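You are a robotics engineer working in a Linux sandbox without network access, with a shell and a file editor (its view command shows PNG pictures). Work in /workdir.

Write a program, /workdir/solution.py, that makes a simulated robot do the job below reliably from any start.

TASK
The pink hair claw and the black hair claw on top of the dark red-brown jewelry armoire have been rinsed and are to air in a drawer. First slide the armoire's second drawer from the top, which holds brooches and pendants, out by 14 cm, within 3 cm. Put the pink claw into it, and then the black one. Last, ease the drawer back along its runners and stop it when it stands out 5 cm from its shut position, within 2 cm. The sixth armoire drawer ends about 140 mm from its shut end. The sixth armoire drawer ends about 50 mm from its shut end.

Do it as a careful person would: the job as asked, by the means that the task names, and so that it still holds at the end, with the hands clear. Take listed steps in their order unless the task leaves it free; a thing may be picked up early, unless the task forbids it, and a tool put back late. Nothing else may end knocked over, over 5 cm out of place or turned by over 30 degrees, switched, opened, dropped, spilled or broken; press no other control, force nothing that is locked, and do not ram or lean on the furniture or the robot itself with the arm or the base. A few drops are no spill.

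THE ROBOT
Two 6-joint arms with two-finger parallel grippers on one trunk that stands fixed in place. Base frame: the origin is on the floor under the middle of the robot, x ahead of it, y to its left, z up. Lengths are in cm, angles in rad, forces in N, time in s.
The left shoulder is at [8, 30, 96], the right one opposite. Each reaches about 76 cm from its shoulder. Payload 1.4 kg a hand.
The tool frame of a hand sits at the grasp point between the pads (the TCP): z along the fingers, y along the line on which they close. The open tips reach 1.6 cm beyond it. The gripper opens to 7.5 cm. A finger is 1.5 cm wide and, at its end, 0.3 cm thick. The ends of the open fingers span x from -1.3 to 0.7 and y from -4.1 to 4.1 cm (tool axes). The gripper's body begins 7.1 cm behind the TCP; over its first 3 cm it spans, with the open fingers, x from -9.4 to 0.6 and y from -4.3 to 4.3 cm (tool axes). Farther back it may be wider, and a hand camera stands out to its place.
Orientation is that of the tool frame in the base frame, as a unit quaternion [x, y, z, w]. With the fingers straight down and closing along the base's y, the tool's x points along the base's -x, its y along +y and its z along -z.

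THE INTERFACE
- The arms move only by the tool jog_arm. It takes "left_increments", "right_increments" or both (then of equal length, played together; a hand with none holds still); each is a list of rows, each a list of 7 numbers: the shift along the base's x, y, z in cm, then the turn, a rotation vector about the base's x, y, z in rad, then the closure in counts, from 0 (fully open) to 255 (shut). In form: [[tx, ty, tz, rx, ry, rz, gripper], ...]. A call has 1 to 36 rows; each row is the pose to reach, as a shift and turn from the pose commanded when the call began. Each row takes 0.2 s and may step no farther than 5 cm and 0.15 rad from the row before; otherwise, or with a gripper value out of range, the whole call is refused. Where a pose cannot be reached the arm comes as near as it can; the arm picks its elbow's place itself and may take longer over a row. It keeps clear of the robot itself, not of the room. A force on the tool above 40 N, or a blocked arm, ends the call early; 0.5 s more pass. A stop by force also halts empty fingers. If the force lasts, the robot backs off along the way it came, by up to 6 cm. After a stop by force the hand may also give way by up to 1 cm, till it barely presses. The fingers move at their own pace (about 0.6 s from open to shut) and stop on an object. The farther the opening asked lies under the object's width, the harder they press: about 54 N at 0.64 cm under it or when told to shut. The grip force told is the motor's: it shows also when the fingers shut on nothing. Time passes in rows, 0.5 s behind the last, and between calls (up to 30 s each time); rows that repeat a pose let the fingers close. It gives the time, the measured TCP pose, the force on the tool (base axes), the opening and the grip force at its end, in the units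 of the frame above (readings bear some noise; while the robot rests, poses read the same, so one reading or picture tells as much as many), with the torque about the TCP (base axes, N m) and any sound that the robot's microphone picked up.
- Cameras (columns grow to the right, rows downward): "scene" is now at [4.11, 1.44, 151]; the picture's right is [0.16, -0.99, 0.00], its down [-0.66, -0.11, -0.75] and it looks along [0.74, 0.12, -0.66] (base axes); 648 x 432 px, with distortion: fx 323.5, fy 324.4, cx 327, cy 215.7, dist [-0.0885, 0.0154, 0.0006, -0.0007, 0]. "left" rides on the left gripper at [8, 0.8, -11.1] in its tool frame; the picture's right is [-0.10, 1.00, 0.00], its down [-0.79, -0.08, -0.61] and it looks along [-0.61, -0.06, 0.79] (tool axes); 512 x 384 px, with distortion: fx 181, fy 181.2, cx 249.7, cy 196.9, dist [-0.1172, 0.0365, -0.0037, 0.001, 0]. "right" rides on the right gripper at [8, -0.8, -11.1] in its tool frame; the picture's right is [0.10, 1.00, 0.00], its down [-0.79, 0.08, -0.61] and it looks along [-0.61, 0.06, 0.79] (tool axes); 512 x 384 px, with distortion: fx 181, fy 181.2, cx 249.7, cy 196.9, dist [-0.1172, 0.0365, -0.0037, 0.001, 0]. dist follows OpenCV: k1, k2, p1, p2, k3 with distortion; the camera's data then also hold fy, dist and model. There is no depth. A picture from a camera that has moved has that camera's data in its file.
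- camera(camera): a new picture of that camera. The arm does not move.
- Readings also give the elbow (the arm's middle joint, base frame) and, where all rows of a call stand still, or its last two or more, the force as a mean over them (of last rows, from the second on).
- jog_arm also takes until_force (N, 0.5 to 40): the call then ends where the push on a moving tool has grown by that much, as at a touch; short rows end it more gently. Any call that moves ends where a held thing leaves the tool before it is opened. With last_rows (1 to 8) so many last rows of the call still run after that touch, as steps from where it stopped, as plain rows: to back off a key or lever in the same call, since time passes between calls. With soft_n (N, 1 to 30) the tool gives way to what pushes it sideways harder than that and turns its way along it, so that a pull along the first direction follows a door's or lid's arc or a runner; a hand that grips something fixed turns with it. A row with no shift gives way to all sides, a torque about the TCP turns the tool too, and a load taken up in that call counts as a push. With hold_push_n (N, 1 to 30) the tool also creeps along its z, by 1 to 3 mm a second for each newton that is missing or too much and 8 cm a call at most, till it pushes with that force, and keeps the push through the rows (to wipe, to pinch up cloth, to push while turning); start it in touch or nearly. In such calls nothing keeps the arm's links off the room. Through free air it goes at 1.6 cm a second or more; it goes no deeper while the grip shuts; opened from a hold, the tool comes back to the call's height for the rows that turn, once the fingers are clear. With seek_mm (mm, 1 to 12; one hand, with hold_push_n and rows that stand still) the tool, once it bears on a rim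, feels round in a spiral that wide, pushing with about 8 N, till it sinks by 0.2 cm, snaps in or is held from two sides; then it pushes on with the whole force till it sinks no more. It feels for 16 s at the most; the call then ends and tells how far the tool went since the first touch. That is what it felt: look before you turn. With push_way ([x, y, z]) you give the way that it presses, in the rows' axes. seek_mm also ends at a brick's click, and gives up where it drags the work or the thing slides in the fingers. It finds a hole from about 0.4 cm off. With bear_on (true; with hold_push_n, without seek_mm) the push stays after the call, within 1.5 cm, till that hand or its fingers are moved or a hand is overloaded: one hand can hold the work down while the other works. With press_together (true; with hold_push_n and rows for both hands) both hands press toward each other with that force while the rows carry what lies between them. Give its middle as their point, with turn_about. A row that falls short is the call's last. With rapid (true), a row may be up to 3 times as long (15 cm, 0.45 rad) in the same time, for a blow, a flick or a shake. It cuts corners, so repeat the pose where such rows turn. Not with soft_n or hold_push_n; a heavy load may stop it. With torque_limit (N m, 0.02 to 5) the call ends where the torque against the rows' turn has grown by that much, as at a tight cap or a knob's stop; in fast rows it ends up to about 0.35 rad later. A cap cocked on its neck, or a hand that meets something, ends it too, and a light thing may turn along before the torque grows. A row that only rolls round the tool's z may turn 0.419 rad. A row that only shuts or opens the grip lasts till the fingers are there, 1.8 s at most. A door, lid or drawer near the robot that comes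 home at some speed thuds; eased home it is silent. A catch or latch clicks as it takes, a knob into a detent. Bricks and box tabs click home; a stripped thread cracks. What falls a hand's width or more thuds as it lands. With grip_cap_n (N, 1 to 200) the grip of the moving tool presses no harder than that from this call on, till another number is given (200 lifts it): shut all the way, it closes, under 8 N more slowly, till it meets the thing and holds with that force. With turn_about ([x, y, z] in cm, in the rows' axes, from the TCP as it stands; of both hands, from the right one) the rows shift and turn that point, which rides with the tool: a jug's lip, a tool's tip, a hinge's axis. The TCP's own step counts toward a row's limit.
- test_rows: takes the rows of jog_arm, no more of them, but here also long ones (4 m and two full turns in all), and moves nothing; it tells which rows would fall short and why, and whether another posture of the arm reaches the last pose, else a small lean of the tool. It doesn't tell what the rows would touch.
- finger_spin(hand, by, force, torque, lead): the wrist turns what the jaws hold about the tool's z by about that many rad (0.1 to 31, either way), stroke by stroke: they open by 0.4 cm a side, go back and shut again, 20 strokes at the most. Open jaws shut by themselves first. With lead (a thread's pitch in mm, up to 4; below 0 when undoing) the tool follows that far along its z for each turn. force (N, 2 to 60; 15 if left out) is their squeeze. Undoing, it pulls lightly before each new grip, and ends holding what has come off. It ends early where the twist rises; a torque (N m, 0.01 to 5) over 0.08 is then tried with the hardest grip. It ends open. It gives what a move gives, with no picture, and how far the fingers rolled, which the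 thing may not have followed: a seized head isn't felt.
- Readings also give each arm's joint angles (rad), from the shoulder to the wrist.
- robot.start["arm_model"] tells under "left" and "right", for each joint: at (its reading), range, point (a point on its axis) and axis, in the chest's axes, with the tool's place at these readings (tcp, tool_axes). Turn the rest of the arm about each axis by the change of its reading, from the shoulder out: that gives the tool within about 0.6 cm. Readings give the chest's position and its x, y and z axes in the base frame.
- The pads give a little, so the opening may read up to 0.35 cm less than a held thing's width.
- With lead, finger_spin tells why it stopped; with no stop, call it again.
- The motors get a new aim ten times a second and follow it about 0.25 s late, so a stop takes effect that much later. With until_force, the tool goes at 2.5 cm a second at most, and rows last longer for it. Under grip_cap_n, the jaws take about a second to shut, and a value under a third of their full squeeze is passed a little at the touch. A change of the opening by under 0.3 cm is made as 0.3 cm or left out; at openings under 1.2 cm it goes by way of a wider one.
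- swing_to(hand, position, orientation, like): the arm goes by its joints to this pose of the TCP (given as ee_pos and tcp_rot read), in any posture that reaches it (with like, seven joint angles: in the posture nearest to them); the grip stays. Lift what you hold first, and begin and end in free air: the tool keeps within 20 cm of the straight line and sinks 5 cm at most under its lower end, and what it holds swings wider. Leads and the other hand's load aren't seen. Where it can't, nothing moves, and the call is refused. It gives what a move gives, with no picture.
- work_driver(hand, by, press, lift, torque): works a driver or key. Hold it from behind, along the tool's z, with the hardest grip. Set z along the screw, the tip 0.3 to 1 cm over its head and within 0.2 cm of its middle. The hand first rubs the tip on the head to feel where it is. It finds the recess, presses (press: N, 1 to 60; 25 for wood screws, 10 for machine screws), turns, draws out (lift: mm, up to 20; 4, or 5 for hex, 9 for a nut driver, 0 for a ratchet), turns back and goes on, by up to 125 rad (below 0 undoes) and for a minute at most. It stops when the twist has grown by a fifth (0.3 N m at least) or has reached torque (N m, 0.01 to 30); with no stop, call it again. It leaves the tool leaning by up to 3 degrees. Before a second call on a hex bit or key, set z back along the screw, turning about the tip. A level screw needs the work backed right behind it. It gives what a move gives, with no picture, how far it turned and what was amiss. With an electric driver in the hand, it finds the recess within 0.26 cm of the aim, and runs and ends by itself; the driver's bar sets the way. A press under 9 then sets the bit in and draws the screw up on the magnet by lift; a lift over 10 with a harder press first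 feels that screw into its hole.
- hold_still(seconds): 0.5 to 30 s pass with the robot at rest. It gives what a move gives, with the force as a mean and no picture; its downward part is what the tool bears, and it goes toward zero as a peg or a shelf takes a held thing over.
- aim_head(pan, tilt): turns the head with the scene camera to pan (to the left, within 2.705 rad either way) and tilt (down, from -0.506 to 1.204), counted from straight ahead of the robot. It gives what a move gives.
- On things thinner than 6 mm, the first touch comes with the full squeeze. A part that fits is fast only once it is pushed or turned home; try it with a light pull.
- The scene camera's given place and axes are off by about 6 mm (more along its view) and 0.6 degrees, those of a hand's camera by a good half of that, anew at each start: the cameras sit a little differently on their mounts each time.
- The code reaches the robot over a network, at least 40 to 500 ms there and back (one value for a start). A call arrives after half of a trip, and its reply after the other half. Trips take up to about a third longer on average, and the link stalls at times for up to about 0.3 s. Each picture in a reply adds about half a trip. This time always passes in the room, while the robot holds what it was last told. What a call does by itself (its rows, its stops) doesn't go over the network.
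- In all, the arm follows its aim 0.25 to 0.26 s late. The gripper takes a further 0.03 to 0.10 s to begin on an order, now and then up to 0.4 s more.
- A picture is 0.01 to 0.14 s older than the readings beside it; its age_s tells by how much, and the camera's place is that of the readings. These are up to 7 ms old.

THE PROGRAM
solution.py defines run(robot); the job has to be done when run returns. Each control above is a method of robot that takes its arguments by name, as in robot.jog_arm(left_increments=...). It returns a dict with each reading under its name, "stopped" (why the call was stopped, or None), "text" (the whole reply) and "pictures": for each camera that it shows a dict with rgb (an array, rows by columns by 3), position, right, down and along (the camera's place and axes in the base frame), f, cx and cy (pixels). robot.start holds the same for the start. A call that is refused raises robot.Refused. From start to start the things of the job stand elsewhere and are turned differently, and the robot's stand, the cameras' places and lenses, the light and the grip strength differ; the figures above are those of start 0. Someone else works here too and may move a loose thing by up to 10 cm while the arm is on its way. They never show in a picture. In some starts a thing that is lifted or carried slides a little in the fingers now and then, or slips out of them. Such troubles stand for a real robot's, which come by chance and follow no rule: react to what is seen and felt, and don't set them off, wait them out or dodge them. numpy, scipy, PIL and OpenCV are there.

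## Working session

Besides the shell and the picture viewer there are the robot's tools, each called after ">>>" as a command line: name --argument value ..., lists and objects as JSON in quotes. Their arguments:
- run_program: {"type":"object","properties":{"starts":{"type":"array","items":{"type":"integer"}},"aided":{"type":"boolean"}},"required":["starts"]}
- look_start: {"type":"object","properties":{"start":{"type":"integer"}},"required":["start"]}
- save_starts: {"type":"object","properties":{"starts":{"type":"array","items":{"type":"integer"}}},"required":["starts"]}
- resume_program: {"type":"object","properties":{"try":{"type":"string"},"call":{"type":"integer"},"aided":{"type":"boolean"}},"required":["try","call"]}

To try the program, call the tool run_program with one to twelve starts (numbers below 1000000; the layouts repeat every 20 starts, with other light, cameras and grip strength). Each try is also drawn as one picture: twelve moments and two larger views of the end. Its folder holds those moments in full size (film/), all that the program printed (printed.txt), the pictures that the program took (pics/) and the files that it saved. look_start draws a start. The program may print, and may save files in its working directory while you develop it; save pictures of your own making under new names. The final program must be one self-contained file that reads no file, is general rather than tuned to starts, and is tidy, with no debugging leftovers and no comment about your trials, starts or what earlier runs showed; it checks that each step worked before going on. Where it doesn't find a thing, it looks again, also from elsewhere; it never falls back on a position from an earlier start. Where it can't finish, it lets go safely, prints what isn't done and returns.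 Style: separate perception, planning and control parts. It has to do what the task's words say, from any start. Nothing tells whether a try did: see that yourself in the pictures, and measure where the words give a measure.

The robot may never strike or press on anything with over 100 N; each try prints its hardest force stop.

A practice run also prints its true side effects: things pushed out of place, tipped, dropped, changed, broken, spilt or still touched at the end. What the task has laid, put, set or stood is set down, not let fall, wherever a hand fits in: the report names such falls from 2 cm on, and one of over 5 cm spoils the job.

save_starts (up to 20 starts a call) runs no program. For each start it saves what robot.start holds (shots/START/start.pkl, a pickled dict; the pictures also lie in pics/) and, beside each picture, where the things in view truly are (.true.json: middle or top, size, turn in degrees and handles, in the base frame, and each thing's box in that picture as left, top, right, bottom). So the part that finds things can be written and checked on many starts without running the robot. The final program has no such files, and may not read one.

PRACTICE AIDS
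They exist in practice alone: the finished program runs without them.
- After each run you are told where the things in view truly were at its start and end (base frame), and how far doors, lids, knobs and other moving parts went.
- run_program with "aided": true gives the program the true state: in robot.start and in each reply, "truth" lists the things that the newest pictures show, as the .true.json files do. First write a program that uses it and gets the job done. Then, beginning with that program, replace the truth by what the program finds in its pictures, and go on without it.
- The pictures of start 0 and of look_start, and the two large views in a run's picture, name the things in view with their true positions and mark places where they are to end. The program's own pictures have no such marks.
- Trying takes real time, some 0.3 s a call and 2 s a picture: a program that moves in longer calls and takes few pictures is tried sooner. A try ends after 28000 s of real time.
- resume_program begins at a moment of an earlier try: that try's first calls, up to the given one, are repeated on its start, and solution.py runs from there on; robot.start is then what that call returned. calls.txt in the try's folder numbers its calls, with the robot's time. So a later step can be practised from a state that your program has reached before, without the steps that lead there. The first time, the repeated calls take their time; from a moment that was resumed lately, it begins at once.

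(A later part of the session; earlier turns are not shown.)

```bash
cd /workdir && cat src/70_job.py
```

```text
# ------------------------------------------------------------------- the job

WORKING_OPENING, AIRING_OPENING = 15.4, 5.0
COLOURS = ("pink", "black")
CLAW_SQUEEZE, KNOB_SQUEEZE = 20, 200
ATTEMPTS = 8


class Job:
    def __init__(self, robot):
        self.robot = robot
        self.locator = Locator(robot.start)
        self.hands = {side: Hand(robot, side, self.locator) for side in SIDES}
        self.world = World()
        self.wood = None
        self.stowed = []

    @property
    def arms(self):
        return [hand.arm for hand in self.hands.values()]

    # Looking

    def scene_view(self, picture=None):
        picture = picture or self.robot.camera(camera="scene")["pictures"]["scene"]
        tools = {side: read_tool(hand.readings, side) for side, hand in self.hands.items()}
        return self.locator.scene_view(picture, tools)

    def face_armoire(self, aside=0.0):
        sight = self.locator.base().inverse().carry([(-3, 0, 97)])[0] - self.robot.start["pictures"]["scene"]["position"]
        self.robot.aim_head(pan=heading_of(sight) + aside, tilt=float(np.arcsin(-unit(sight)[2])))

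    def find_armoire(self):
        found = self.locator.discover(self.scene_view(self.robot.start["pictures"]["scene"]))
        for pan in (0.0, 0.5, -0.5, 1.0, -1.0):
            if not found:
                self.robot.aim_head(pan=pan, tilt=0.75)
                found = self.locator.discover(self.scene_view())
        if not found:
            raise Trouble("the armoire is not in sight")
        self.world.robot_base = self.locator.base()
        self.face_armoire()

    def look_from_head(self, doubt=0.3):
        """Park the arms, and measure the drawer's opening in a view from the head."""
        self.park()
        for aside in (0.2, -0.2, 0.0):
            view = self.scene_view()
            opening = self.locator.fit_scene_view(view, self.world.opening, doubt)
            if opening is not None:
                self.world.opening = opening
                return view
            self.face_armoire(aside)
        raise Trouble("the armoire is lost from sight")

    def look_from_hand(self, hand, doubt=None, held=None):
        """Correct the hand's place by its camera; given a doubt, measure the drawer's opening too."""
        picture = self.robot.camera(camera=hand.side)["pictures"][hand.side]
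        view = self.locator.hand_view(picture, hand.side, hand.gap, held)
        opening = self.locator.fit_hand_view(view, hand.side, self.world.opening, doubt or 0.2)
        if doubt and opening is not None:
            self.world.opening = opening
        return view

    def views_from(self, plan_viewpoint):
        """Views from each hand in turn that can get to its viewpoint, the handiest first."""
        plans = {hand: plan_viewpoint(hand.arm, self.locator.mounts[side], self.world)
                 for side, hand in self.hands.items()}
        for hand in sorted(plans, key=lambda hand: plans[hand].cost + 0.2 * hand.miss(plans[hand].pose)):
            note("look", describe(plans[hand]))  # dev
            if plans[hand].feasible:
                self.travel_to(hand, plans[hand].pose)
                yield self.look_from_hand(hand)

    def note_claws(self, finder, colours):
        self.world.claws.update({colour: claw for colour in colours if (claw := finder.find(colour))})

    def survey_top(self, view):
        finder = TopFinder(view, self.wood)
        self.wood = finder.wood
        self.note_claws(finder, [colour for colour in COLOURS if colour not in self.stowed])

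    def survey_trinkets(self):
        for view in self.views_from(plan_tray_look):
            keep("tray", view, None, opening=self.world.opening)  # dev
            self.world.trinkets = KDTree(TrayFinder(view, self.world.opening).trinkets() - (self.world.opening, 0))
            return

    def find_in_tray(self, colour):
        for view in self.views_from(plan_tray_look):
            keep("tray", view, None, opening=self.world.opening)  # dev
            self.note_claws(TrayFinder(view, self.world.opening), [*self.stowed, colour])
            if colour in self.world.claws:
                return True
        return False

    def search(self, colour):
        """Look for a claw on the top from the head, then in the drawer and on the top from the hands."""
        self.world = self.world.without(colour)
        self.survey_top(self.look_from_head())
        if colour in self.world.claws or self.find_in_tray(colour):
            return
        for view in self.views_from(plan_top_look):
            self.survey_top(view)
            if colour in self.world.claws:
                return
        raise Trouble(f"the {colour} claw is not to be seen")

    # Moving

    def travel(self, hand, end, held=None):
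        path, room = plan_route(Body.of(hand.arm, hand.gap, held), hand.joints, end, self.world, held is not None)
        note("route", hand.side, "room", room)  # dev
        if room < -0.7:
            raise Trouble("there is no free way for the arm")
        return hand.follow(path, 1.4 if held else 3.5)

    def travel_to(self, hand, goal, held=None):
        for other in self.hands.values():
            if other is not hand:
                self.park([other])
        return self.travel(hand, hand.arm.inverse(goal)[0], held)

    def park(self, hands=None):
        for hand in hands or self.hands.values():
            if np.abs(hand.joints - PARKED).max() > 0.15:
                self.travel(hand, PARKED)

    # The drawer

    def slide_drawer(self, goal):
        for _ in range(4):
            plan = min((plan_knob_grip(arm, self.world, goal) for arm in self.arms), key=lambda plan: plan.cost)
            note("knob", describe(plan))  # dev
            if not plan.feasible:
                raise Trouble("the knob is out of reach")
            hand = self.hands[plan.arm.side]
            self.slide_by_knob(hand, plan, goal)
            self.look_from_head(doubt=1.0)
            if abs(self.world.opening - goal) < 0.9:
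                return
        raise Trouble("the drawer doesn't come to rest where it should")

    def slide_by_knob(self, hand, plan, goal):
        planned_at = self.world.opening
        hand.open_to(plan.gap)
        self.travel_to(hand, plan.along(1.5))
        self.look_from_hand(hand, doubt=0.3)
        hand.go_straight(plan.along(0.6), 1.5)
        self.look_from_hand(hand, doubt=0.3)
        grip = plan.pose.shifted((self.world.opening - planned_at) * OUT)
        hand.go_straight(grip.shifted(plan.way * 0.4), 1.0)
        hand.settle(grip.shifted(plan.way * 0.4), 0.3)
        if hand.feel_to(grip):
            hand.settle(grip, 0.3)
        hand.shut(KNOB_SQUEEZE)
        self.draw(hand, goal)
        hand.open_to(plan.gap)
        hand.go_by(plan.way, 1.0)

    def draw(self, hand, goal):
        """Slide the drawer while the hand holds its knob, and then take the strain off the arm."""
        stretch = 0.0
        for _ in range(4):
            rest = goal - self.world.opening
            if abs(rest) < 0.3 or abs(hand.gap - KNOB_WIDTH) > 0.5:
                break
            before = hand.pose.p[0]
            smooth = hand.go_by(rest * OUT, 0.8)
            gone = hand.pose.p[0] - before
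            stretch = stretch + rest - gone if smooth else 0.0
            self.world.opening += gone
            if abs(rest) > 3:
                self.look_from_hand(hand, doubt=0.5)
        hand.go_by(-0.8 * np.clip(stretch, -3, 3) * OUT, 0.8)

    # The claws

    def stow(self, colour):
        """Set a claw down in the drawer.  One that has fallen into it is taken up and set down anew."""
        self.search(colour)
        for _ in range(ATTEMPTS):
            plan = plan_taking(self.arms, self.world, colour)
            if not plan:
                break
            hand = self.hands[plan[1].arm.side]
            if self.move_claw(hand, colour, *plan) and self.find_in_tray(colour):
                self.stowed.append(colour)
                return
            self.search(colour)
        if not self.world.claws[colour].in_tray:
            raise Trouble(f"the {colour} claw can't be picked up")
        print(f"The {colour} claw lies in the drawer, but it fell there and could not be set down anew.")
        self.stowed.append(colour)

    def move_claw(self, hand, colour, grip, take):
        """One attempt at taking a claw and setting it down.  Tells whether that worked."""
        take = self.approach(hand, colour, grip, take)
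        if not take:
            return False
        if self.close_in(hand, colour, take):
            hand.shut(CLAW_SQUEEZE)
        claw = self.world.claws[colour]
        self.world = self.world.without(colour)
        if hand.holds and claw.in_tray:
            return self.put_back(hand, take)
        if hand.holds:
            held = squared_up(hand.pose.inverse() @ claw.pose, grip)
            put = plan_set_down(hand.arm, self.world, held, grip.width, hand.pose.R)
            note("put", describe(put))  # dev
            if put.feasible and hand.go_by(LIFT * UP, 0.8) and hand.holds:
                return self.put(hand, put, held)
        if hand.holds:
            hand.feel_to(take.pose)
        self.release(hand, take)
        return False

    def spot_claw(self, hand, colour, reach):
        """Look at a claw with the hand's camera.  Gives the claw as seen, if enough of it shows."""
        view, claw = self.look_from_hand(hand), self.world.claws[colour]
        finder = TrayFinder(view, self.world.opening) if claw.in_tray else TopFinder(view, self.wood)
        seen = finder.refine(colour, claw, reach)
        note("refined", seen.spot - claw.spot, np.degrees(seen.yaw - claw.yaw), seen.match, seen.shown)  # dev
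        keep("claw", view, None, claw=seen, colour=colour)  # dev
        return seen if seen.shown > 0.4 else claw

    def approach(self, hand, colour, grip, take):
        """Bring the hand over a claw.  Gives the stroke to it, planned anew from what the hand sees,
        or None if the claw is not where it was or proves to be out of reach."""
        hand.open_to(take.gap)
        self.travel_to(hand, take.along(1.0).shifted(2 * UP))
        claw, seen = self.world.claws[colour], self.spot_claw(hand, colour, 3.0)
        if seen.match < 0.35 or np.linalg.norm(seen.spot - claw.spot) > 1.8 or abs(seen.yaw - claw.yaw) > 0.45:
            return None
        self.world.claws[colour] = replace(seen, spot=np.r_[seen.spot[:2], claw.spot[2]])
        take = plan_claw_grip(hand.arm, self.world, colour, grip)
        note("take", describe(take))  # dev
        return take if take.feasible and self.travel_to(hand, take.along(1.0)) else None

    def close_in(self, hand, colour, take):
        """Bring the open fingers round a claw; the stroke follows what is seen.  Tells whether they got there."""
        tool_on_claw = self.world.claws[colour].pose.inverse() @ take.pose
        for share in (0.45, 0.0):
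            self.world.claws[colour] = self.spot_claw(hand, colour, 1.0)
            take.pose = self.world.claws[colour].pose @ tool_on_claw
            if hand.feel_to(take.along(share)):
                hand.settle(take.along(share), 0.3)
            if hand.miss(take.along(share)) > 1.0:
                return False
        self.look_from_hand(hand)  # dev
        return True

    def put(self, hand, put, held):
        """Carry the held claw into the drawer and set it down.  Tells whether that worked."""
        for _ in range(3):
            self.travel_to(hand, put.along(1.0), held)
            inject(hand)  # dev
            if not hand.holds:
                hand.open_to(put.gap)
                return False
            for share in (0.5, 0.0):
                if hand.holds:
                    self.look_from_hand(hand, held=held)
                    if hand.feel_to(put.along(share)) and share:
                        hand.settle(put.along(share), 0.35)
            kept = hand.holds
            if not kept or hand.pose.p[2] < put.pose.p[2] + 1.3:
                self.release(hand, put)
                return kept
            hand.go_straight(put.along(1.0), 1.0)
        raise Trouble("something blocks the way into the drawer")

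    def put_back(self, hand, take):
        """Lift the held claw off the drawer's floor and set it down there.  Tells whether that worked."""
        floor = hand.pose
        if hand.go_by(0.6 * LIFT * UP, 0.6):
            hand.feel_to(floor)
        kept = hand.holds
        self.release(hand, take)
        return kept

    @staticmethod
    def release(hand, stroke):
        """Open the fingers and draw the hand back along a stroke."""
        hand.open_to(stroke.gap)
        out = unit(stroke.way)
        hand.go_by(out * max(0.0, dot(stroke.along(1.0).p - hand.pose.p, out)), 1.0)

    # The whole

    def let_go(self):
        """Lower what the hands hold until it rests, let go of it and draw the arms back."""
        for hand in self.hands.values():
            if hand.holds:
                floor = TOP_Z if hand.pose.p[0] < FRONT_MIDDLE else TRAY_Z
                hand.go_by(min(0.0, floor + 2.2 - hand.pose.p[2]) * UP, 0.6, until_force=8)
                hand.open_to(min(FULL_GAP, hand.gap + 1.5))
                hand.go_by(-6 * hand.pose.R[:, 2], 1.0, until_force=15)
        if self.world.robot_base:
            self.park()

    def open_drawer(self):
        self.find_armoire()
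        self.survey_top(self.look_from_head())
        self.slide_drawer(WORKING_OPENING)
        self.survey_trinkets()

    def steps(self):
        return [("slide the drawer out", self.open_drawer),
                *((f"put the {colour} claw into the drawer", partial(self.stow, colour)) for colour in COLOURS),
                ("ease the drawer back", partial(self.slide_drawer, AIRING_OPENING))]


def squared_up(held, grip):
    """A claw's pose in the tool's frame once the pads have squared it up and centred it."""
    axis = held.R[:, grip.axis]
    R = turn(np.cross(axis, ALONG) * np.sign(axis[1])) @ held.R
    middle = held.carry(grip.contacts).mean(0) * [1, 0, 1]
    return Pose(R, middle - R @ grip.contacts.mean(0))


def run(robot):
    robot = Recorder(robot)  # dev
    job = Job(robot)
    steps = job.steps()
    try:
        while steps:
            steps[0][1]()
            steps.pop(0)
    except (Trouble, robot.Refused) as trouble:
        print(f"Stopped, as {trouble}. Not done: {'; '.join(name for name, _ in steps)}.")
        with suppress(Trouble, robot.Refused):
            job.let_go()
    finally:  # dev
        robot.save()  # dev
```

```bash
cd /workdir && cat src/40_vision.py src/44_claws.py src/46_locator.py
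```

```text
# ---------------------------------------------------------------- perception

class View:
    """A picture with its lens, and the camera's pose as the robot reads it."""
    BINS = 8

    def __init__(self, picture):
        self.rgb = np.asarray(picture["rgb"], np.float32)
        self.size = np.array(self.rgb.shape[1::-1])
        axes = np.column_stack([picture[name] for name in ("right", "down", "along")])
        self.read_pose = Pose(turn(turn_vector(axes)), np.array(picture["position"], float))
        self.focal = np.array([picture["f"], picture.get("fy", picture["f"])])
        self.centre = np.array([picture["cx"], picture["cy"]])
        self.lens = np.array(picture.get("dist", np.zeros(5)), float)
        self.pose = None
        self.hidden = np.zeros(self.rgb.shape[:2], np.uint8)
        smooth = np.log(cv2.GaussianBlur(self.rgb, (0, 0), 0.6) + 10)
        self.light = smooth.mean(-1)
        self.red = smooth[..., 0] - smooth[..., 1]
        self.blue = smooth[..., 2] - smooth[..., 1]
        self.strength = self._edge_strength()

    def _edge_strength(self):
        """For each direction, how clearly an edge with that normal shows (0 to 1)."""
        y, x = np.mgrid[-5:6, -5:6]
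        maps = []
        for angle in np.arange(self.BINS) * np.pi / self.BINS:
            across, along = x * np.cos(angle) + y * np.sin(angle), y * np.cos(angle) - x * np.sin(angle)
            kernel = across * np.exp(-across ** 2 / 1.1 - along ** 2 / 9)
            kernel = (kernel / np.sum(kernel * across)).astype(np.float32)
            slope = np.hypot(cv2.filter2D(self.light, -1, kernel) / 0.07,
                             cv2.filter2D(self.red, -1, kernel) / 0.04)
            maps.append(slope / (1 + slope))
        return np.array(maps)

    def project(self, points, pose=None):
        """Pixels of the points; those far off the view's axis land outside the picture."""
        pose = pose or self.pose
        local = (points - pose.p[..., None, :]) @ pose.R
        flat = local[..., :2] / np.maximum(local[..., 2:], 0.05)
        flat *= np.minimum(1, 2.6 / np.maximum(np.linalg.norm(flat, axis=-1, keepdims=True), 1e-9))
        x, y = flat[..., 0], flat[..., 1]
        k1, k2, p1, p2, k3 = self.lens
        r2 = x * x + y * y
        gain = 1 + r2 * (k1 + r2 * (k2 + r2 * k3))
        bent = np.stack([x * gain + 2 * p1 * x * y + p2 * (r2 + 2 * x * x),
                         y * gain + p1 * (r2 + 2 * y * y) + 2 * p2 * x * y], -1)
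        return bent * self.focal + self.centre

    def shows(self, pixels, border=3):
        """Which pixels lie in the picture and are not hidden by the robot."""
        column, row = np.moveaxis(np.clip(pixels, 0, self.size - 1).round().astype(int), -1, 0)
        inside = np.all((pixels >= border) & (pixels < self.size - border), -1)
        return inside & (self.hidden[row, column] == 0)

    def region(self, outline):
        """The pixels within a closed polyline."""
        mask = np.zeros_like(self.hidden)
        cv2.fillPoly(mask, [self.project(resample(outline, 0.5)[0]).round().astype(np.int32)], 1)
        return mask > 0

    def hull(self, corners):
        """The pixels that a small convex body covers."""
        mask = np.zeros_like(self.hidden)
        cv2.fillConvexPoly(mask, cv2.convexHull(self.project(corners).round().astype(np.int32)), 1)
        return mask > 0

    def hide(self, hulls, pose, margin):
        """Mark convex bodies, widened by a margin in pixels, as hiding what is behind them."""
        for corners in hulls:
            outline = cv2.convexHull(self.project(corners, pose).round().astype(np.int32))
            cv2.fillConvexPoly(self.hidden, outline, 1)
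            cv2.polylines(self.hidden, [outline], True, 1, 2 * margin + 1)


def sample(image, pixels):
    """Interpolated values of an image at an (n, m, 2) array of pixels."""
    return cv2.remap(image, pixels.astype(np.float32), None, cv2.INTER_LINEAR,
                     borderMode=cv2.BORDER_REPLICATE)


def sight_is_blocked(eye, points, boxes):
    rays = (points - eye)[:, None, :]
    cuts = (boxes[:, None] - eye).transpose(2, 1, 0, 3) / np.where(np.abs(rays) < 1e-9, 1e-9, rays)
    enter, leave = cuts.min(0).max(-1), cuts.max(0).min(-1)
    return np.any((enter < leave) & (enter < 1) & (leave > 0), -1)


@dataclass
class Fit:
    """A camera's pose and the drawer's opening, with their covariance (shift, turn, opening)."""
    pose: Pose
    opening: float
    cover: np.ndarray
    support: float = 0.0
    count: int = 0

    def nudged(self, step):
        return replace(self, pose=self.pose.nudged(step), opening=self.opening + step[6])

    def step_to(self, other):
        return np.r_[self.pose.step_to(other.pose), other.opening - self.opening]


class EdgeFitter:
    """Finds a camera's pose by laying a model's edges on those of its picture."""
    SPACING = 4

    def __init__(self, view, edges, blockers=None):
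        self.view, self.edges, self.blockers = view, edges, blockers
        self.random = np.random.default_rng(0)
        self.stack = view.strength.reshape(-1, view.size[0])

    def _lay_out(self, fit):
        """Pixels and normals of the visible edge points, and how the pixels move with the fit."""
        edges, view = self.edges, self.view
        points = edges.points + np.outer(edges.slides, OUT) * fit.opening
        graze = unit(np.cross(points - fit.pose.p, edges.tangents))
        points = points + graze * (edges.radius * np.sign(dot(graze, edges.outward)))[:, None]
        pixels = view.project(points, fit.pose)
        run = view.project(points + 0.01 * edges.tangents, fit.pose) - pixels
        length = np.cumsum(np.linalg.norm(run, axis=1)) * Edges.STEP / 0.01
        seen = view.shows(pixels) & (np.diff(length // self.SPACING, prepend=0) > 0)
        if self.blockers:
            seen[seen] = ~sight_is_blocked(fit.pose.p, points[seen], self.blockers(fit.opening))
        points, pixels, run = points[seen], pixels[seen], unit(run[seen])
        moved = view.project(points, fit.pose.nudged(1e-4 * np.eye(6)))
        slid = view.project(points + 1e-4 * np.outer(edges.slides[seen], OUT), fit.pose)
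        motion = (np.concatenate([moved, slid[None]]) - pixels) / 1e-4
        return pixels, np.c_[-run[:, 1], run[:, 0]], motion

    def _look_up(self, stack, pixels, normals):
        bins = np.round(np.arctan2(normals[:, 1], normals[:, 0]) / np.pi * View.BINS) % View.BINS
        pixels = np.clip(pixels, 0, self.view.size - 1) + np.outer(bins, (0, self.view.size[1]))
        return sample(stack, pixels)

    def _contrast(self, blur):
        """Edge strength, blurred, above that of its surroundings."""
        maps = [cv2.GaussianBlur(m, (0, 0), blur) - cv2.blur(m, (int(6 * blur) + 9,) * 2)
                for m in self.view.strength]
        return (np.array(maps) * (self.view.hidden == 0)).reshape(self.stack.shape)

    def _search(self, prior, keep=4):
        """Some distinct rough fits, from random trials that narrow in on the best."""
        pixels, normals, motion = self._lay_out(prior)
        stride = max(1, len(pixels) // 200)
        pixels, normals, motion = pixels[::stride], normals[::stride], motion[:, ::stride]
        motion = np.tensordot(np.linalg.cholesky(prior.cover).T, motion, 1).astype(np.float32)
        sway = motion.reshape(7, -1) @ motion.reshape(7, -1).T / len(pixels)

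        def rate(trials, stack):
            shown = self._look_up(stack, pixels + np.tensordot(trials, motion, 1), normals)
            return shown.mean(1) - 0.0015 * dot(trials, trials)

        stacks = {blur: self._contrast(blur) for blur in (3.0, 1.8, 1.0)}
        trials = self.random.normal(0, 1.15, (12000, 7))
        scores = rate(trials, stacks[3.0])
        found = []
        for _ in range(keep):
            best = trials[np.argmax(scores)]
            scores[dot((trials - best) @ sway, trials - best) < 7 ** 2] = -np.inf
            for blur in (3.0, 3.0, 1.8, 1.8, 1.0):
                spread = np.linalg.cholesky(np.linalg.inv(sway / (0.7 * blur) ** 2 + 2 * np.eye(7)))
                near = best + self.random.normal(size=(600, 7)) @ spread.T
                best = near[np.argsort(rate(near, stacks[blur]))[-12:]].mean(0)
            found.append(prior.nudged(np.linalg.cholesky(prior.cover) @ best))
        return found, stacks[1.0]

    def _settle(self, fit, prior):
        """Pull each edge point to the nearest clear edge, by robust least squares."""
        trust = np.linalg.inv(prior.cover)
        offsets = np.arange(-4, 4.01, 0.25)
        for reach in (2.5, 2.0, 1.6, 1.3, 1.0, 1.0):
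            pixels, normals, motion = self._lay_out(fit)
            if len(pixels) < 20:
                return replace(prior, support=0.0, count=0)
            profiles = self._look_up(self.stack, pixels + offsets[:, None, None] * normals, normals)
            peaks = (profiles >= np.roll(profiles, 1, 0)) & (profiles >= np.roll(profiles, -1, 0))
            peaks[[0, -1]] = False
            pull = peaks * profiles ** 2 * np.exp(-0.5 * (offsets[:, None] / reach) ** 2)
            misses, weights = offsets[pull.argmax(0)], pull.max(0)
            slopes = dot(motion, normals).T
            information = slopes.T @ (slopes * weights[:, None])
            step = np.linalg.solve(information + trust,
                                   slopes.T @ (weights * misses) + trust @ fit.step_to(prior))
            fit = fit.nudged(step)
        return replace(fit, cover=np.linalg.inv(information / 4 + trust),
                       support=float(np.mean(weights > 0.12)), count=len(pixels))

    def fit(self, prior):
        if len(self._lay_out(prior)[0]) < 20:
            return replace(prior, support=0.0, count=0)
        guesses, contrast = self._search(prior)

        def merit(fit):
            if not fit.count:
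                return -np.inf
            pixels, normals, _ = self._lay_out(fit)
            off = prior.step_to(fit)
            return (self._look_up(contrast, pixels[None], normals).mean()
                    - 0.0015 * off @ np.linalg.solve(prior.cover, off))

        return max((self._settle(guess, prior) for guess in guesses), key=merit)


def pivot_cover(lever, shift, spin):
    """Covariance of a pose that may shift, and turn about a point `lever` away from it."""
    spread = np.eye(6)
    spread[:3, 3:] = np.cross(np.eye(3), -np.asarray(lever)).T
    return spread @ np.diag(np.r_[np.ones(3) * shift, np.ones(3) * spin] ** 2) @ spread.T


def with_opening(cover, opening_doubt):
    full = np.eye(7) * opening_doubt ** 2
    full[:6, :6] = cover
    return full


def find_armoire_roughly(view):
    """The armoire's pose in the base frame, from its red top as seen from the head."""
    xs, ys = np.arange(0.0, 140), np.arange(-100.0, 100)
    plane = lattice(xs, ys, [TOP_Z])
    pixels = view.project(plane, view.read_pose).reshape(len(xs), len(ys), 2)
    wood = np.clip((view.red - np.median(view.red) - 0.25) / 0.2, 0, 1)
    wood *= np.clip((view.light - np.median(view.light) + 0.75) / 0.3, 0, 1)
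    chart = sample(wood.astype(np.float32), pixels) * view.shows(pixels)
    middle = (RIM.min(0) + RIM.max(0)) / 2
    best = (0.0, None)
    for yaw in np.radians(np.arange(90, 271, 3)):
        spin = turn(yaw * UP)[:2, :2]
        shape = np.zeros((81, 81), np.float32)
        cv2.fillPoly(shape, [((lid_outline() - middle) @ spin.T + 40)[:, ::-1].round().astype(np.int32)], 1)
        border = cv2.dilate(shape, np.ones((9, 9))) - shape
        scores = cv2.filter2D(chart, -1, shape / shape.sum() - border / border.sum())
        row, column = np.unravel_index(scores.argmax(), scores.shape)
        place = np.array([xs[row], ys[column]])
        facing = -place @ spin[:, 0] / np.linalg.norm(place)
        if scores.max() > best[0] and facing > 0.5:
            best = (scores.max(), level_pose([*(place - spin @ middle), 0], yaw))
    return best



class ClawFinder:
    """Finds claws on a level surface by laying their outline on maps of evidence for each colour.

    Evidence runs from -0.4 (something else) to 0.6 (the claw); `known` marks where it counts."""
    PIXELS_PER_CM = 12
    ENOUGH_MATCH = 0.45

    def __init__(self, view, low, high, evidence, known):
        self.view, self.low, self.high = view, np.array(low), np.array(high)
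        self.maps = {colour: (np.dstack([values - 0.4, np.ones_like(values)]) * known[colour][..., None])
                     .astype(np.float32) for colour, values in evidence.items()}

    def _cover(self, colour, poses):
        """For each pose, within the claw's outline: the summed evidence, the known area, the area."""
        view = self.view
        pixels = view.project(poses.carry(np.vstack([*CLAW_BARS, *CLAW_WINGS, *CLAW_TEETH])))
        corner = np.clip(pixels.min((0, 1)), -50, view.size).astype(int) - 4
        size = np.clip(pixels.max((0, 1)), corner + 1, view.size + 50).astype(int) - corner + 8
        scale = view.focal[0] / max(3.0, (poses.p.mean(0) - view.pose.p) @ view.pose.R[:, 2])
        zoom = self.PIXELS_PER_CM / scale
        patch = cv2.warpAffine(self.maps[colour], np.c_[np.eye(2), -corner] * zoom, (size * zoom).astype(int))
        results = []
        for points in ((pixels - corner) * zoom).round().astype(np.int32):
            mask = np.zeros(patch.shape[:2], np.uint8)
            for slab in points[:32].reshape(4, 8, 2):
                cv2.fillConvexPoly(mask, cv2.convexHull(slab), 1)
            cv2.polylines(mask, points[32:].reshape(-1, 4, 2), False, 1, int(TOOTH_THICKNESS * self.PIXELS_PER_CM))
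            results.append(np.r_[cv2.mean(patch, mask)[:2], 1] * max(1, cv2.countNonZero(mask)))
        return np.transpose(results) / self.PIXELS_PER_CM ** 2

    def _rated(self, colour, claw):
        (total,), (known,), (area,) = self._cover(colour, claw.pose[None])
        return replace(claw, match=total / max(known, 0.5 * area) / 0.6, shown=known / area), total

    def _fit(self, colour, spot, rest):
        def cost(rows):
            return -self._cover(colour, level_pose(spot + rows * [1, 1, 0], rows[:, 2]) @ CLAW_RESTS[rest])[0]

        half_turns = 2 if rest == "on its side" else 1
        best, _ = minimise(cost, (-2.5, -2.5, -0.4), (2.5, 2.5, half_turns * np.pi + 0.4), 70, 9)
        return self._rated(colour, Claw(spot + best * [1, 1, 0], best[2], rest))

    def _likely_spots(self, colour, count):
        us, vs = (np.arange(low - 5, high + 5, 0.5) for low, high in zip(self.low[:2], self.high[:2]))
        places = lattice(us, vs, [self.low[2]]).reshape(len(us), len(vs), 3)
        pixels = self.view.project(places + 1.6 * UP)
        chart = sample(self.maps[colour], pixels)[..., 0] * self.view.shows(pixels)
        chart = cv2.GaussianBlur(chart, (0, 0), 2.5) - 0.3 * cv2.GaussianBlur(chart + 0.4, (0, 0), 9)
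        chart[np.any((places < self.low) | (places > self.high), -1)] = -1
        for _ in range(count):
            row, column = np.unravel_index(chart.argmax(), chart.shape)
            if chart[row, column] > -0.05:
                yield places[row, column]
            cv2.circle(chart, (int(column), int(row)), 12, -1, -1)

    def find(self, colour):
        """The claw of that colour, or None if it doesn't show on the surface."""
        found = []
        for spot in self._likely_spots(colour, 2):
            fits = [self._fit(colour, spot, rest) for rest in CLAW_RESTS]
            found.append(max(fits, key=lambda fit: fit[1] * (1.08 if fit[0].rest == "upright" else 1))[0])
        best = max(found, key=lambda claw: claw.match, default=None)
        note("  found", colour, [(c.spot.round(1), round(c.yaw, 2), c.rest, round(c.match, 2), round(c.shown, 2)) for c in found])  # dev
        return best if best and best.match > self.ENOUGH_MATCH else None

    def refine(self, colour, claw, reach):
        """The claw, moved by up to `reach` cm (also in height) to where this view has it."""
        sight = unit(claw.spot + CLAW_MIDDLE - self.view.pose.p)

        def cost(rows):
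            poses = level_pose(claw.spot + rows[:, :3], claw.yaw + rows[:, 3]) @ CLAW_RESTS[claw.rest]
            doubt = 0.02 * dot(rows[:, :2], rows[:, :2]) + 0.12 * (rows[:, :3] @ sight) ** 2 + 0.2 * rows[:, 3] ** 2
            return doubt * (1.6 / reach) ** 2 + 0.1 * rows[:, 2] ** 2 - self._cover(colour, poses)[0] / area

        area = self._cover(colour, claw.pose[None])[2, 0]
        bounds = np.array([reach, reach, 1.0, 0.25 * reach])
        best, _ = minimise(cost, -bounds, bounds, 60, 10, [np.zeros(4)])
        return self._rated(colour, Claw(claw.spot + best[:3], claw.yaw + best[3], claw.rest))[0]


class TopFinder(ClawFinder):
    """Finds claws against the red wood of the top.  Where little wood shows, `wood` gives its colour."""

    def __init__(self, view, wood=None):
        on_top = view.region(np.c_[RIM, np.full(len(RIM), TOP_Z)])
        unhidden = view.hidden == 0
        channels = np.stack([view.light, view.red, view.blue], -1)
        bare = on_top & unhidden & (view.red > 0.35)
        self.wood = np.median(channels[bare], 0) if wood is None or bare.sum() > 200 else wood
        light, red, blue = np.moveaxis(channels - self.wood, -1, 0)
        pink = ramp(blue + 0.38 * red, 0.08, 0.2) * ramp(light, -1.2, -0.6)
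        dark = ramp(-red - 0.35 * light, 0.17, 0.47) * (1 - pink) * ramp(blue, -0.1, 0.05)
        glare = ramp(-red, 0.38, 0.5) * ramp(blue, 0.05, 0.15)
        black = np.where(on_top, np.maximum(dark, 0.7 * glare), dark)
        super().__init__(view, (-36, -22, TOP_Z), (-1.5, 22, TOP_Z), {"pink": pink, "black": black},
                         {"pink": unhidden, "black": unhidden & (on_top | (dark < 0.4))})


class TrayFinder(ClawFinder):
    """Finds claws and trinkets against the pink velvet of the open drawer."""

    def __init__(self, view, opening):
        front, rim_z = opening + FRONT_BACK, FRONTS[DRAWER][1]
        mouth = lattice((FRONT_MIDDLE, front), (-TRAY_HALF, TRAY_HALF), [rim_z])[[0, 1, 3, 2, 0]]
        lid = np.c_[lid_outline(), np.full(len(RIM), RIM_Z)]
        inside = view.region(mouth) & ~view.region(lid) & ~view.hull(lattice(*np.transpose(TOP_KNOB_BOX)))
        inside &= view.hidden == 0
        smooth = np.log(cv2.GaussianBlur(view.rgb, (0, 0), 0.9) + 3)
        channels = np.dstack([view.light, smooth[..., ::2] - smooth[..., 1:2]])
        light, red, blue = np.moveaxis(channels - (np.median(channels[inside], 0) if inside.any() else 0), -1, 0)
        claw_pixels = 2 * int(4 * view.focal[0] / max(10.0, view.pose.p[2] - TRAY_Z)) + 1
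        velvet_light = cv2.medianBlur(np.uint8(np.clip(128 + 40 * light * inside, 0, 255)), claw_pixels) / 40 - 3.2
        shade = np.minimum(velvet_light - light, 0.9)
        pink = ramp(blue, 0.015, 0.06) * ramp(blue, 0.26, 0.18) * ramp(np.abs(red), 0.3, 0.2) * ramp(light, -1.1, -0.7)
        black = ramp(0.2 * shade - red, 0.11, 0.27) * ramp(np.abs(blue), 0.25, 0.15) * ramp(shade, -0.4, 0)
        self.odd = inside & (np.hypot(red, blue) > 0.18) & (light > -1.0)
        super().__init__(view, (-7, 1.5 - TRAY_HALF, TRAY_Z), (front - 1.5, TRAY_HALF - 1.5, TRAY_Z),
                         {"pink": pink, "black": black}, {"pink": inside, "black": inside})

    def trinkets(self):
        """Places (u, v) on the drawer's floor that something other than velvet takes up."""
        us, vs = np.arange(self.low[0], self.high[0] + 1.5, 0.3), np.arange(self.low[1], self.high[1], 0.3)
        places = lattice(us, vs, [TRAY_Z + 0.4]).reshape(len(us), len(vs), 3)
        pixels = self.view.project(places)
        chart = (sample(self.odd.astype(np.uint8), pixels) > 0) & self.view.shows(pixels)
        return places[cv2.morphologyEx(chart.astype(np.uint8), cv2.MORPH_OPEN, np.ones((3, 3))) > 0, :2]


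class Locator:
    """Keeps track of where the armoire stands and of how far the joints are off their readings.

    The state is the armoire's x, y and yaw in the base frame, then six offsets for each arm."""
    OFFSET_DOUBT = np.array([0.02, 0.025, 0.03, 0.04, 0.04, 0.04])
    ENOUGH_SUPPORT = 0.5

    def __init__(self, start):
        self.edges = armoire_edges()
        self.models = {side: ArmModel(side, start) for side in SIDES}
        self.slots = {side: np.arange(6) + 3 + 6 * index for index, side in enumerate(SIDES)}
        self.state = np.zeros(15)
        self.cover = np.diag(np.r_[0.9, 0.9, 0.01, self.OFFSET_DOUBT, self.OFFSET_DOUBT] ** 2)
        self.last_joints = {}
        self.read_mounts, self.mounts = {}, {}
        for side in SIDES:
            view = View(start["pictures"][side])
            self.read_mounts[side] = read_tool(start, side).inverse() @ view.read_pose
            prior = Fit(self.read_mounts[side], 0.0, with_opening(pivot_cover((0, 0, 0), 0.3, 0.005), 0.01))
            fit = EdgeFitter(view, open_gripper_edges(side)).fit(prior)
            self.mounts[side] = fit.pose if fit.support > self.ENOUGH_SUPPORT else prior.pose
            note("mount", side, prior.step_to(fit)[:3], fit.support)  # dev

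    def base(self, state=None):
        """The robot's base frame as seen from the armoire."""
        x, y, yaw = (self.state if state is None else state)[:3]
        return level_pose((x, y, 0), yaw).inverse()

    def arm(self, side, state=None):
        state = self.state if state is None else state
        return Arm(side, self.models[side], self.base(state), state[self.slots[side]])

    def scene_view(self, picture, tools):
        """A view from the head, with the arms (at these poses of the tools) marked as hiding things."""
        view = View(picture)
        cube = lattice(*[(-5, 5)] * 3)
        for side, model in self.models.items():
            tool = tools[side]
            joints = model.forward(model.inverse(tool)[0])[1]
            links = [np.vstack([a + cube, b + cube]) for a, b in zip(joints[:-1], joints[1:])]
            hand = [tool.carry(hull) for hull in hand_hulls(FULL_GAP)]
            view.hide(links + hand + [tool.carry(self.mounts[side].p + cube / 3)], view.read_pose, 6)
        return view

    def discover(self, view):
        """Search a view from the head for the armoire.  Tells whether it was found."""
        score, rough = find_armoire_roughly(view)
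        if score < 0.35:
            return False
        camera = rough.inverse() @ view.read_pose
        cover = pivot_cover((-18, 0, TOP_Z) - camera.p, (1.8, 1.8, 0.8), (0.014, 0.014, 0.06))
        fit = EdgeFitter(view, self.edges, sight_blockers).fit(Fit(camera, 0.0, with_opening(cover, 0.3)))
        note("discover", score, fit.support, fit.count)  # dev
        if fit.support < self.ENOUGH_SUPPORT:
            return False
        view.pose = fit.pose
        found = view.read_pose @ fit.pose.inverse()
        self.state[:3] = *found.carry([(0, 0, 95)])[0, :2], heading_of(found.R[:, 0])
        return True

    def fit_scene_view(self, view, opening, doubt):
        """Place a view from the head.  Gives the drawer's opening, or None if the armoire doesn't show."""
        camera = self.base() @ view.read_pose
        cover = pivot_cover((0, 0, 0), 0.6, 0.008) + pivot_cover((0, 0, 95) - camera.p, 0.6, 0.005)
        fit = EdgeFitter(view, self.edges, sight_blockers).fit(Fit(camera, opening, with_opening(cover, doubt)))
        note("scene", fit.support, fit.count, "opening", fit.opening, np.sqrt(fit.cover[6, 6]))  # dev
        keep("scene", view, fit)  # dev
        view.pose = fit.pose
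        return fit.opening if fit.support > self.ENOUGH_SUPPORT else None

    def hand_view(self, picture, side, gap, held=None):
        view = View(picture)
        hulls = hand_hulls(gap) + ([held.carry(CLAW_CORNERS)] if held else [])
        view.hide(hulls, self.mounts[side], 3)
        return view

    def fit_hand_view(self, view, side, opening, doubt):
        """Place a view from a hand and learn from it.  Gives the drawer's opening, or None."""
        q = self.models[side].inverse(view.read_pose @ self.read_mounts[side].inverse())[0]
        slots = self.slots[side]
        travel = np.abs(q - self.last_joints.get(side, q))
        self.cover[slots, slots] += 0.003 ** 2 + (0.016 * np.tanh(np.linalg.norm(travel) / 0.5)) ** 2
        self.last_joints[side] = q

        def camera(state):
            return self.arm(side, state).forward(q)[0] @ self.mounts[side]

        expected = camera(self.state)
        slopes = np.array([expected.step_to(camera(self.state + 1e-4 * step)) for step in np.eye(15)]).T / 1e-4
        cover = slopes @ self.cover @ slopes.T + pivot_cover((0, 0, 0), 0.05, 0.001)
        fit = EdgeFitter(view, self.edges, sight_blockers).fit(Fit(expected, opening, with_opening(cover, doubt)))
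        keep(side, view, fit, q=q, state=self.state.copy())  # dev
        before = self.arm(side).forward(q)[0]  # dev
        if fit.support < self.ENOUGH_SUPPORT or fit.count < 40:
            note("hand fit refused", fit.support, fit.count)  # dev
            view.pose = expected
            return None
        gain = self.cover @ slopes.T @ np.linalg.inv(cover)
        self.state += gain @ expected.step_to(fit.pose)
        self.cover -= gain @ (cover - fit.cover[:6, :6]) @ gain.T
        view.pose = camera(self.state)
        note("hand", side, fit.support, fit.count, "tcp moved", before.step_to(self.arm(side).forward(q)[0]) * [1, 1, 1, 57, 57, 57], "opening", fit.opening, "dq", self.state[slots] * 57.3)  # dev
        return fit.opening
```

```bash
cd /workdir && cat build.py dev/devtools.py dev/n.sh dev/t10.py dev/p2.py; ls runs dev
```

```text
import glob,sys
src=''.join(open(f).read() for f in sorted(glob.glob('/workdir/src/[0-9]*.py')))
if 'final' in sys.argv:
    src=''.join(l for l in src.splitlines(True) if not l.rstrip().endswith('# dev'))
else: src+=open('/workdir/dev/devtools.py').read()+''.join(a+'\n' for a in sys.argv[1:] if '=' in a)
compile(src,'s','exec'); open('/workdir/solution.py','w').write(src); print(len(src.splitlines()),'lines')


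import pickle, time, traceback
np.set_printoptions(suppress=True, linewidth=220, precision=2, legacy='1.25')
KEPT = []; CALLS = []; LINES = []
def note(*a):
    LINES.append(f"[{len(CALLS)}] " + " ".join(f"{x:.2f}" if isinstance(x, (float, np.floating)) else str(x) for x in a))
def keep(kind, view, fit, **more):
    pose = fit.pose if fit else view.pose
    if 'claw' in more: more['claw'] = vars(more['claw'])
    KEPT.append(dict(kind=kind, call=len(CALLS) - 1, pose=(pose.R, pose.p), hidden=np.packbits(view.hidden), fit=fit and dict(opening=fit.opening, cover=fit.cover, support=fit.support, count=fit.count), **more))
def describe(s):
    z = s.pose.R[:, 2]
    return f"{s.arm.side[0]} c{s.cost:.1f} r{s.room:.1f} s{s.slack:.2f} p{np.degrees(np.arccos(-z[2])):.0f} az{np.degrees(np.arctan2(z[1], z[0])):.0f} y{np.degrees(np.arcsin(s.pose.R[2, 1])):.0f} at{s.pose.p.round(1)}"
def trace(hand, rows, options):
    r = hand.readings; s = hand.side
    odd = [l[:200] for l in r['text'].split('\n') if any(k in l.lower() for k in ('sound', 'reach', 'short', 'heard')) ]
    note("  jog", s[0], len(rows), np.array(rows[-1][:3]), "->", hand.pose.p, "F", np.array(r[s + '_force']).round(0), "gap", hand.gap, r[s + '_finger_force'], r['stopped'] or '', *odd)
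class Recorder:
    def __init__(self, robot):
        self.robot = robot; self.start = robot.start; self.Refused = robot.Refused; self.t0 = time.time()
    def __getattr__(self, name):
        def call(**kw):
            r = getattr(self.robot, name)(**kw); CALLS.append((name, kw, r)); return r
        return call
    def save(self):
        pickle.dump(dict(start=self.start, calls=CALLS, kept=KEPT), open('log.pkl', 'wb'))
        open('notes.txt', 'w').write("\n".join(LINES) + "\n")
        print('calls', len(CALLS), 'wall', round(time.time() - self.t0))

DROPS = []
def inject(hand):
    if DROPS and DROPS.pop(0):
        hand.go_by(np.array([-1.5, 0, 4.0]), 1.5); hand.open_to(7.5); hand.shut(20); note("INJECTED DROP")
#!/bin/bash
# compact notes: n.sh RUNDIR [from-call] [to-call] [j]
awk -v a=${2:-0} -v b=${3:-9999} -v j=${4:-0} '{n=substr($1,2)+0; if(n>=a&&n<=b&&(j||$2!="jog"||/stopped|heard|reach/)&&!($2=="route"&&$5>1.5)) print}' /workdir/runs/$1/notes.txt | sed -e 's/ dq .*//' -e 's/array(//g' -e 's/  */ /g' -e 's/tcp moved/d/' | cut -c1-200
from t9 import *
ims=[]
for run,calls in eval(sys.argv[1]):
    L=pickle.load(open(f'/workdir/runs/{run}/log.pkl','rb'))
    for c in calls:
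        ks=[k for k in L['kept'] if k['call']==c-1]; k=ks[-1]; v=kept_view(L,k)
        o=k['opening'] if 'opening' in k else ks[0]['fit']['opening']
        f=TrayFinder(v,o); p=panels(v,f,2.2)
        m=v.project(np.array([[3.,0,TRAY_Z+2]]))[0]*2.2
        ims+=[cv2.getRectSubPix(x,(700,400),tuple(map(float,m))) for x in p]
tile(ims,2); print('\n'.join(LINES))
from p1 import *
rng=np.random.default_rng(int(sys.argv[1]))
for n in range(int(sys.argv[2])):
    i=rng.integers(20); arms,W=setup(i); W.opening=15.4
    while True:
        c=Claw(np.array([rng.uniform(-3,9.5),rng.uniform(-13,13),TRAY_Z]),rng.uniform(0,6.28),rng.choice(['on its side','on its side','upright','upside down']))
        P=c.pose.carry(CLAW_CORNERS)
        if P[:,0].max()<10.6 and abs(P[:,1]).max()<14.4: break
    W.claws['pink']=c; t=time.time(); T=plan_taking(arms,W,'pink')
    print(i,c.spot[:2].round(0),round(np.degrees(c.yaw)),c.rest[:5],'NONE' if not T else GN[T[0].width]+' '+show(T[1]),round(time.time()-t))
dev:
_all.py
ba.py
ba0.py
ba2.py
cl.py
common.py
data.py
devtools.py
fake.py
gt.py
head.py
kin.py
lib.py
mont.py
mont2.py
n.sh
p1.py
p2.py
pics.py
prof.py
r1.py
reach.py
show.py
t1.py
t10.py
t2.py
t3.py
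t4.py
t5.py
t6.py
t7.py
t8.py
t9.py
tab.py
v1.py
v2.py
v3.py
v4.py
v5.py
v6.py

runs:
002_start1
003_start1
004_start1
005_start1
006_start13
007_start10
008_start10
008_start13
009_start13
010_start13
010_start4
011_start13
```

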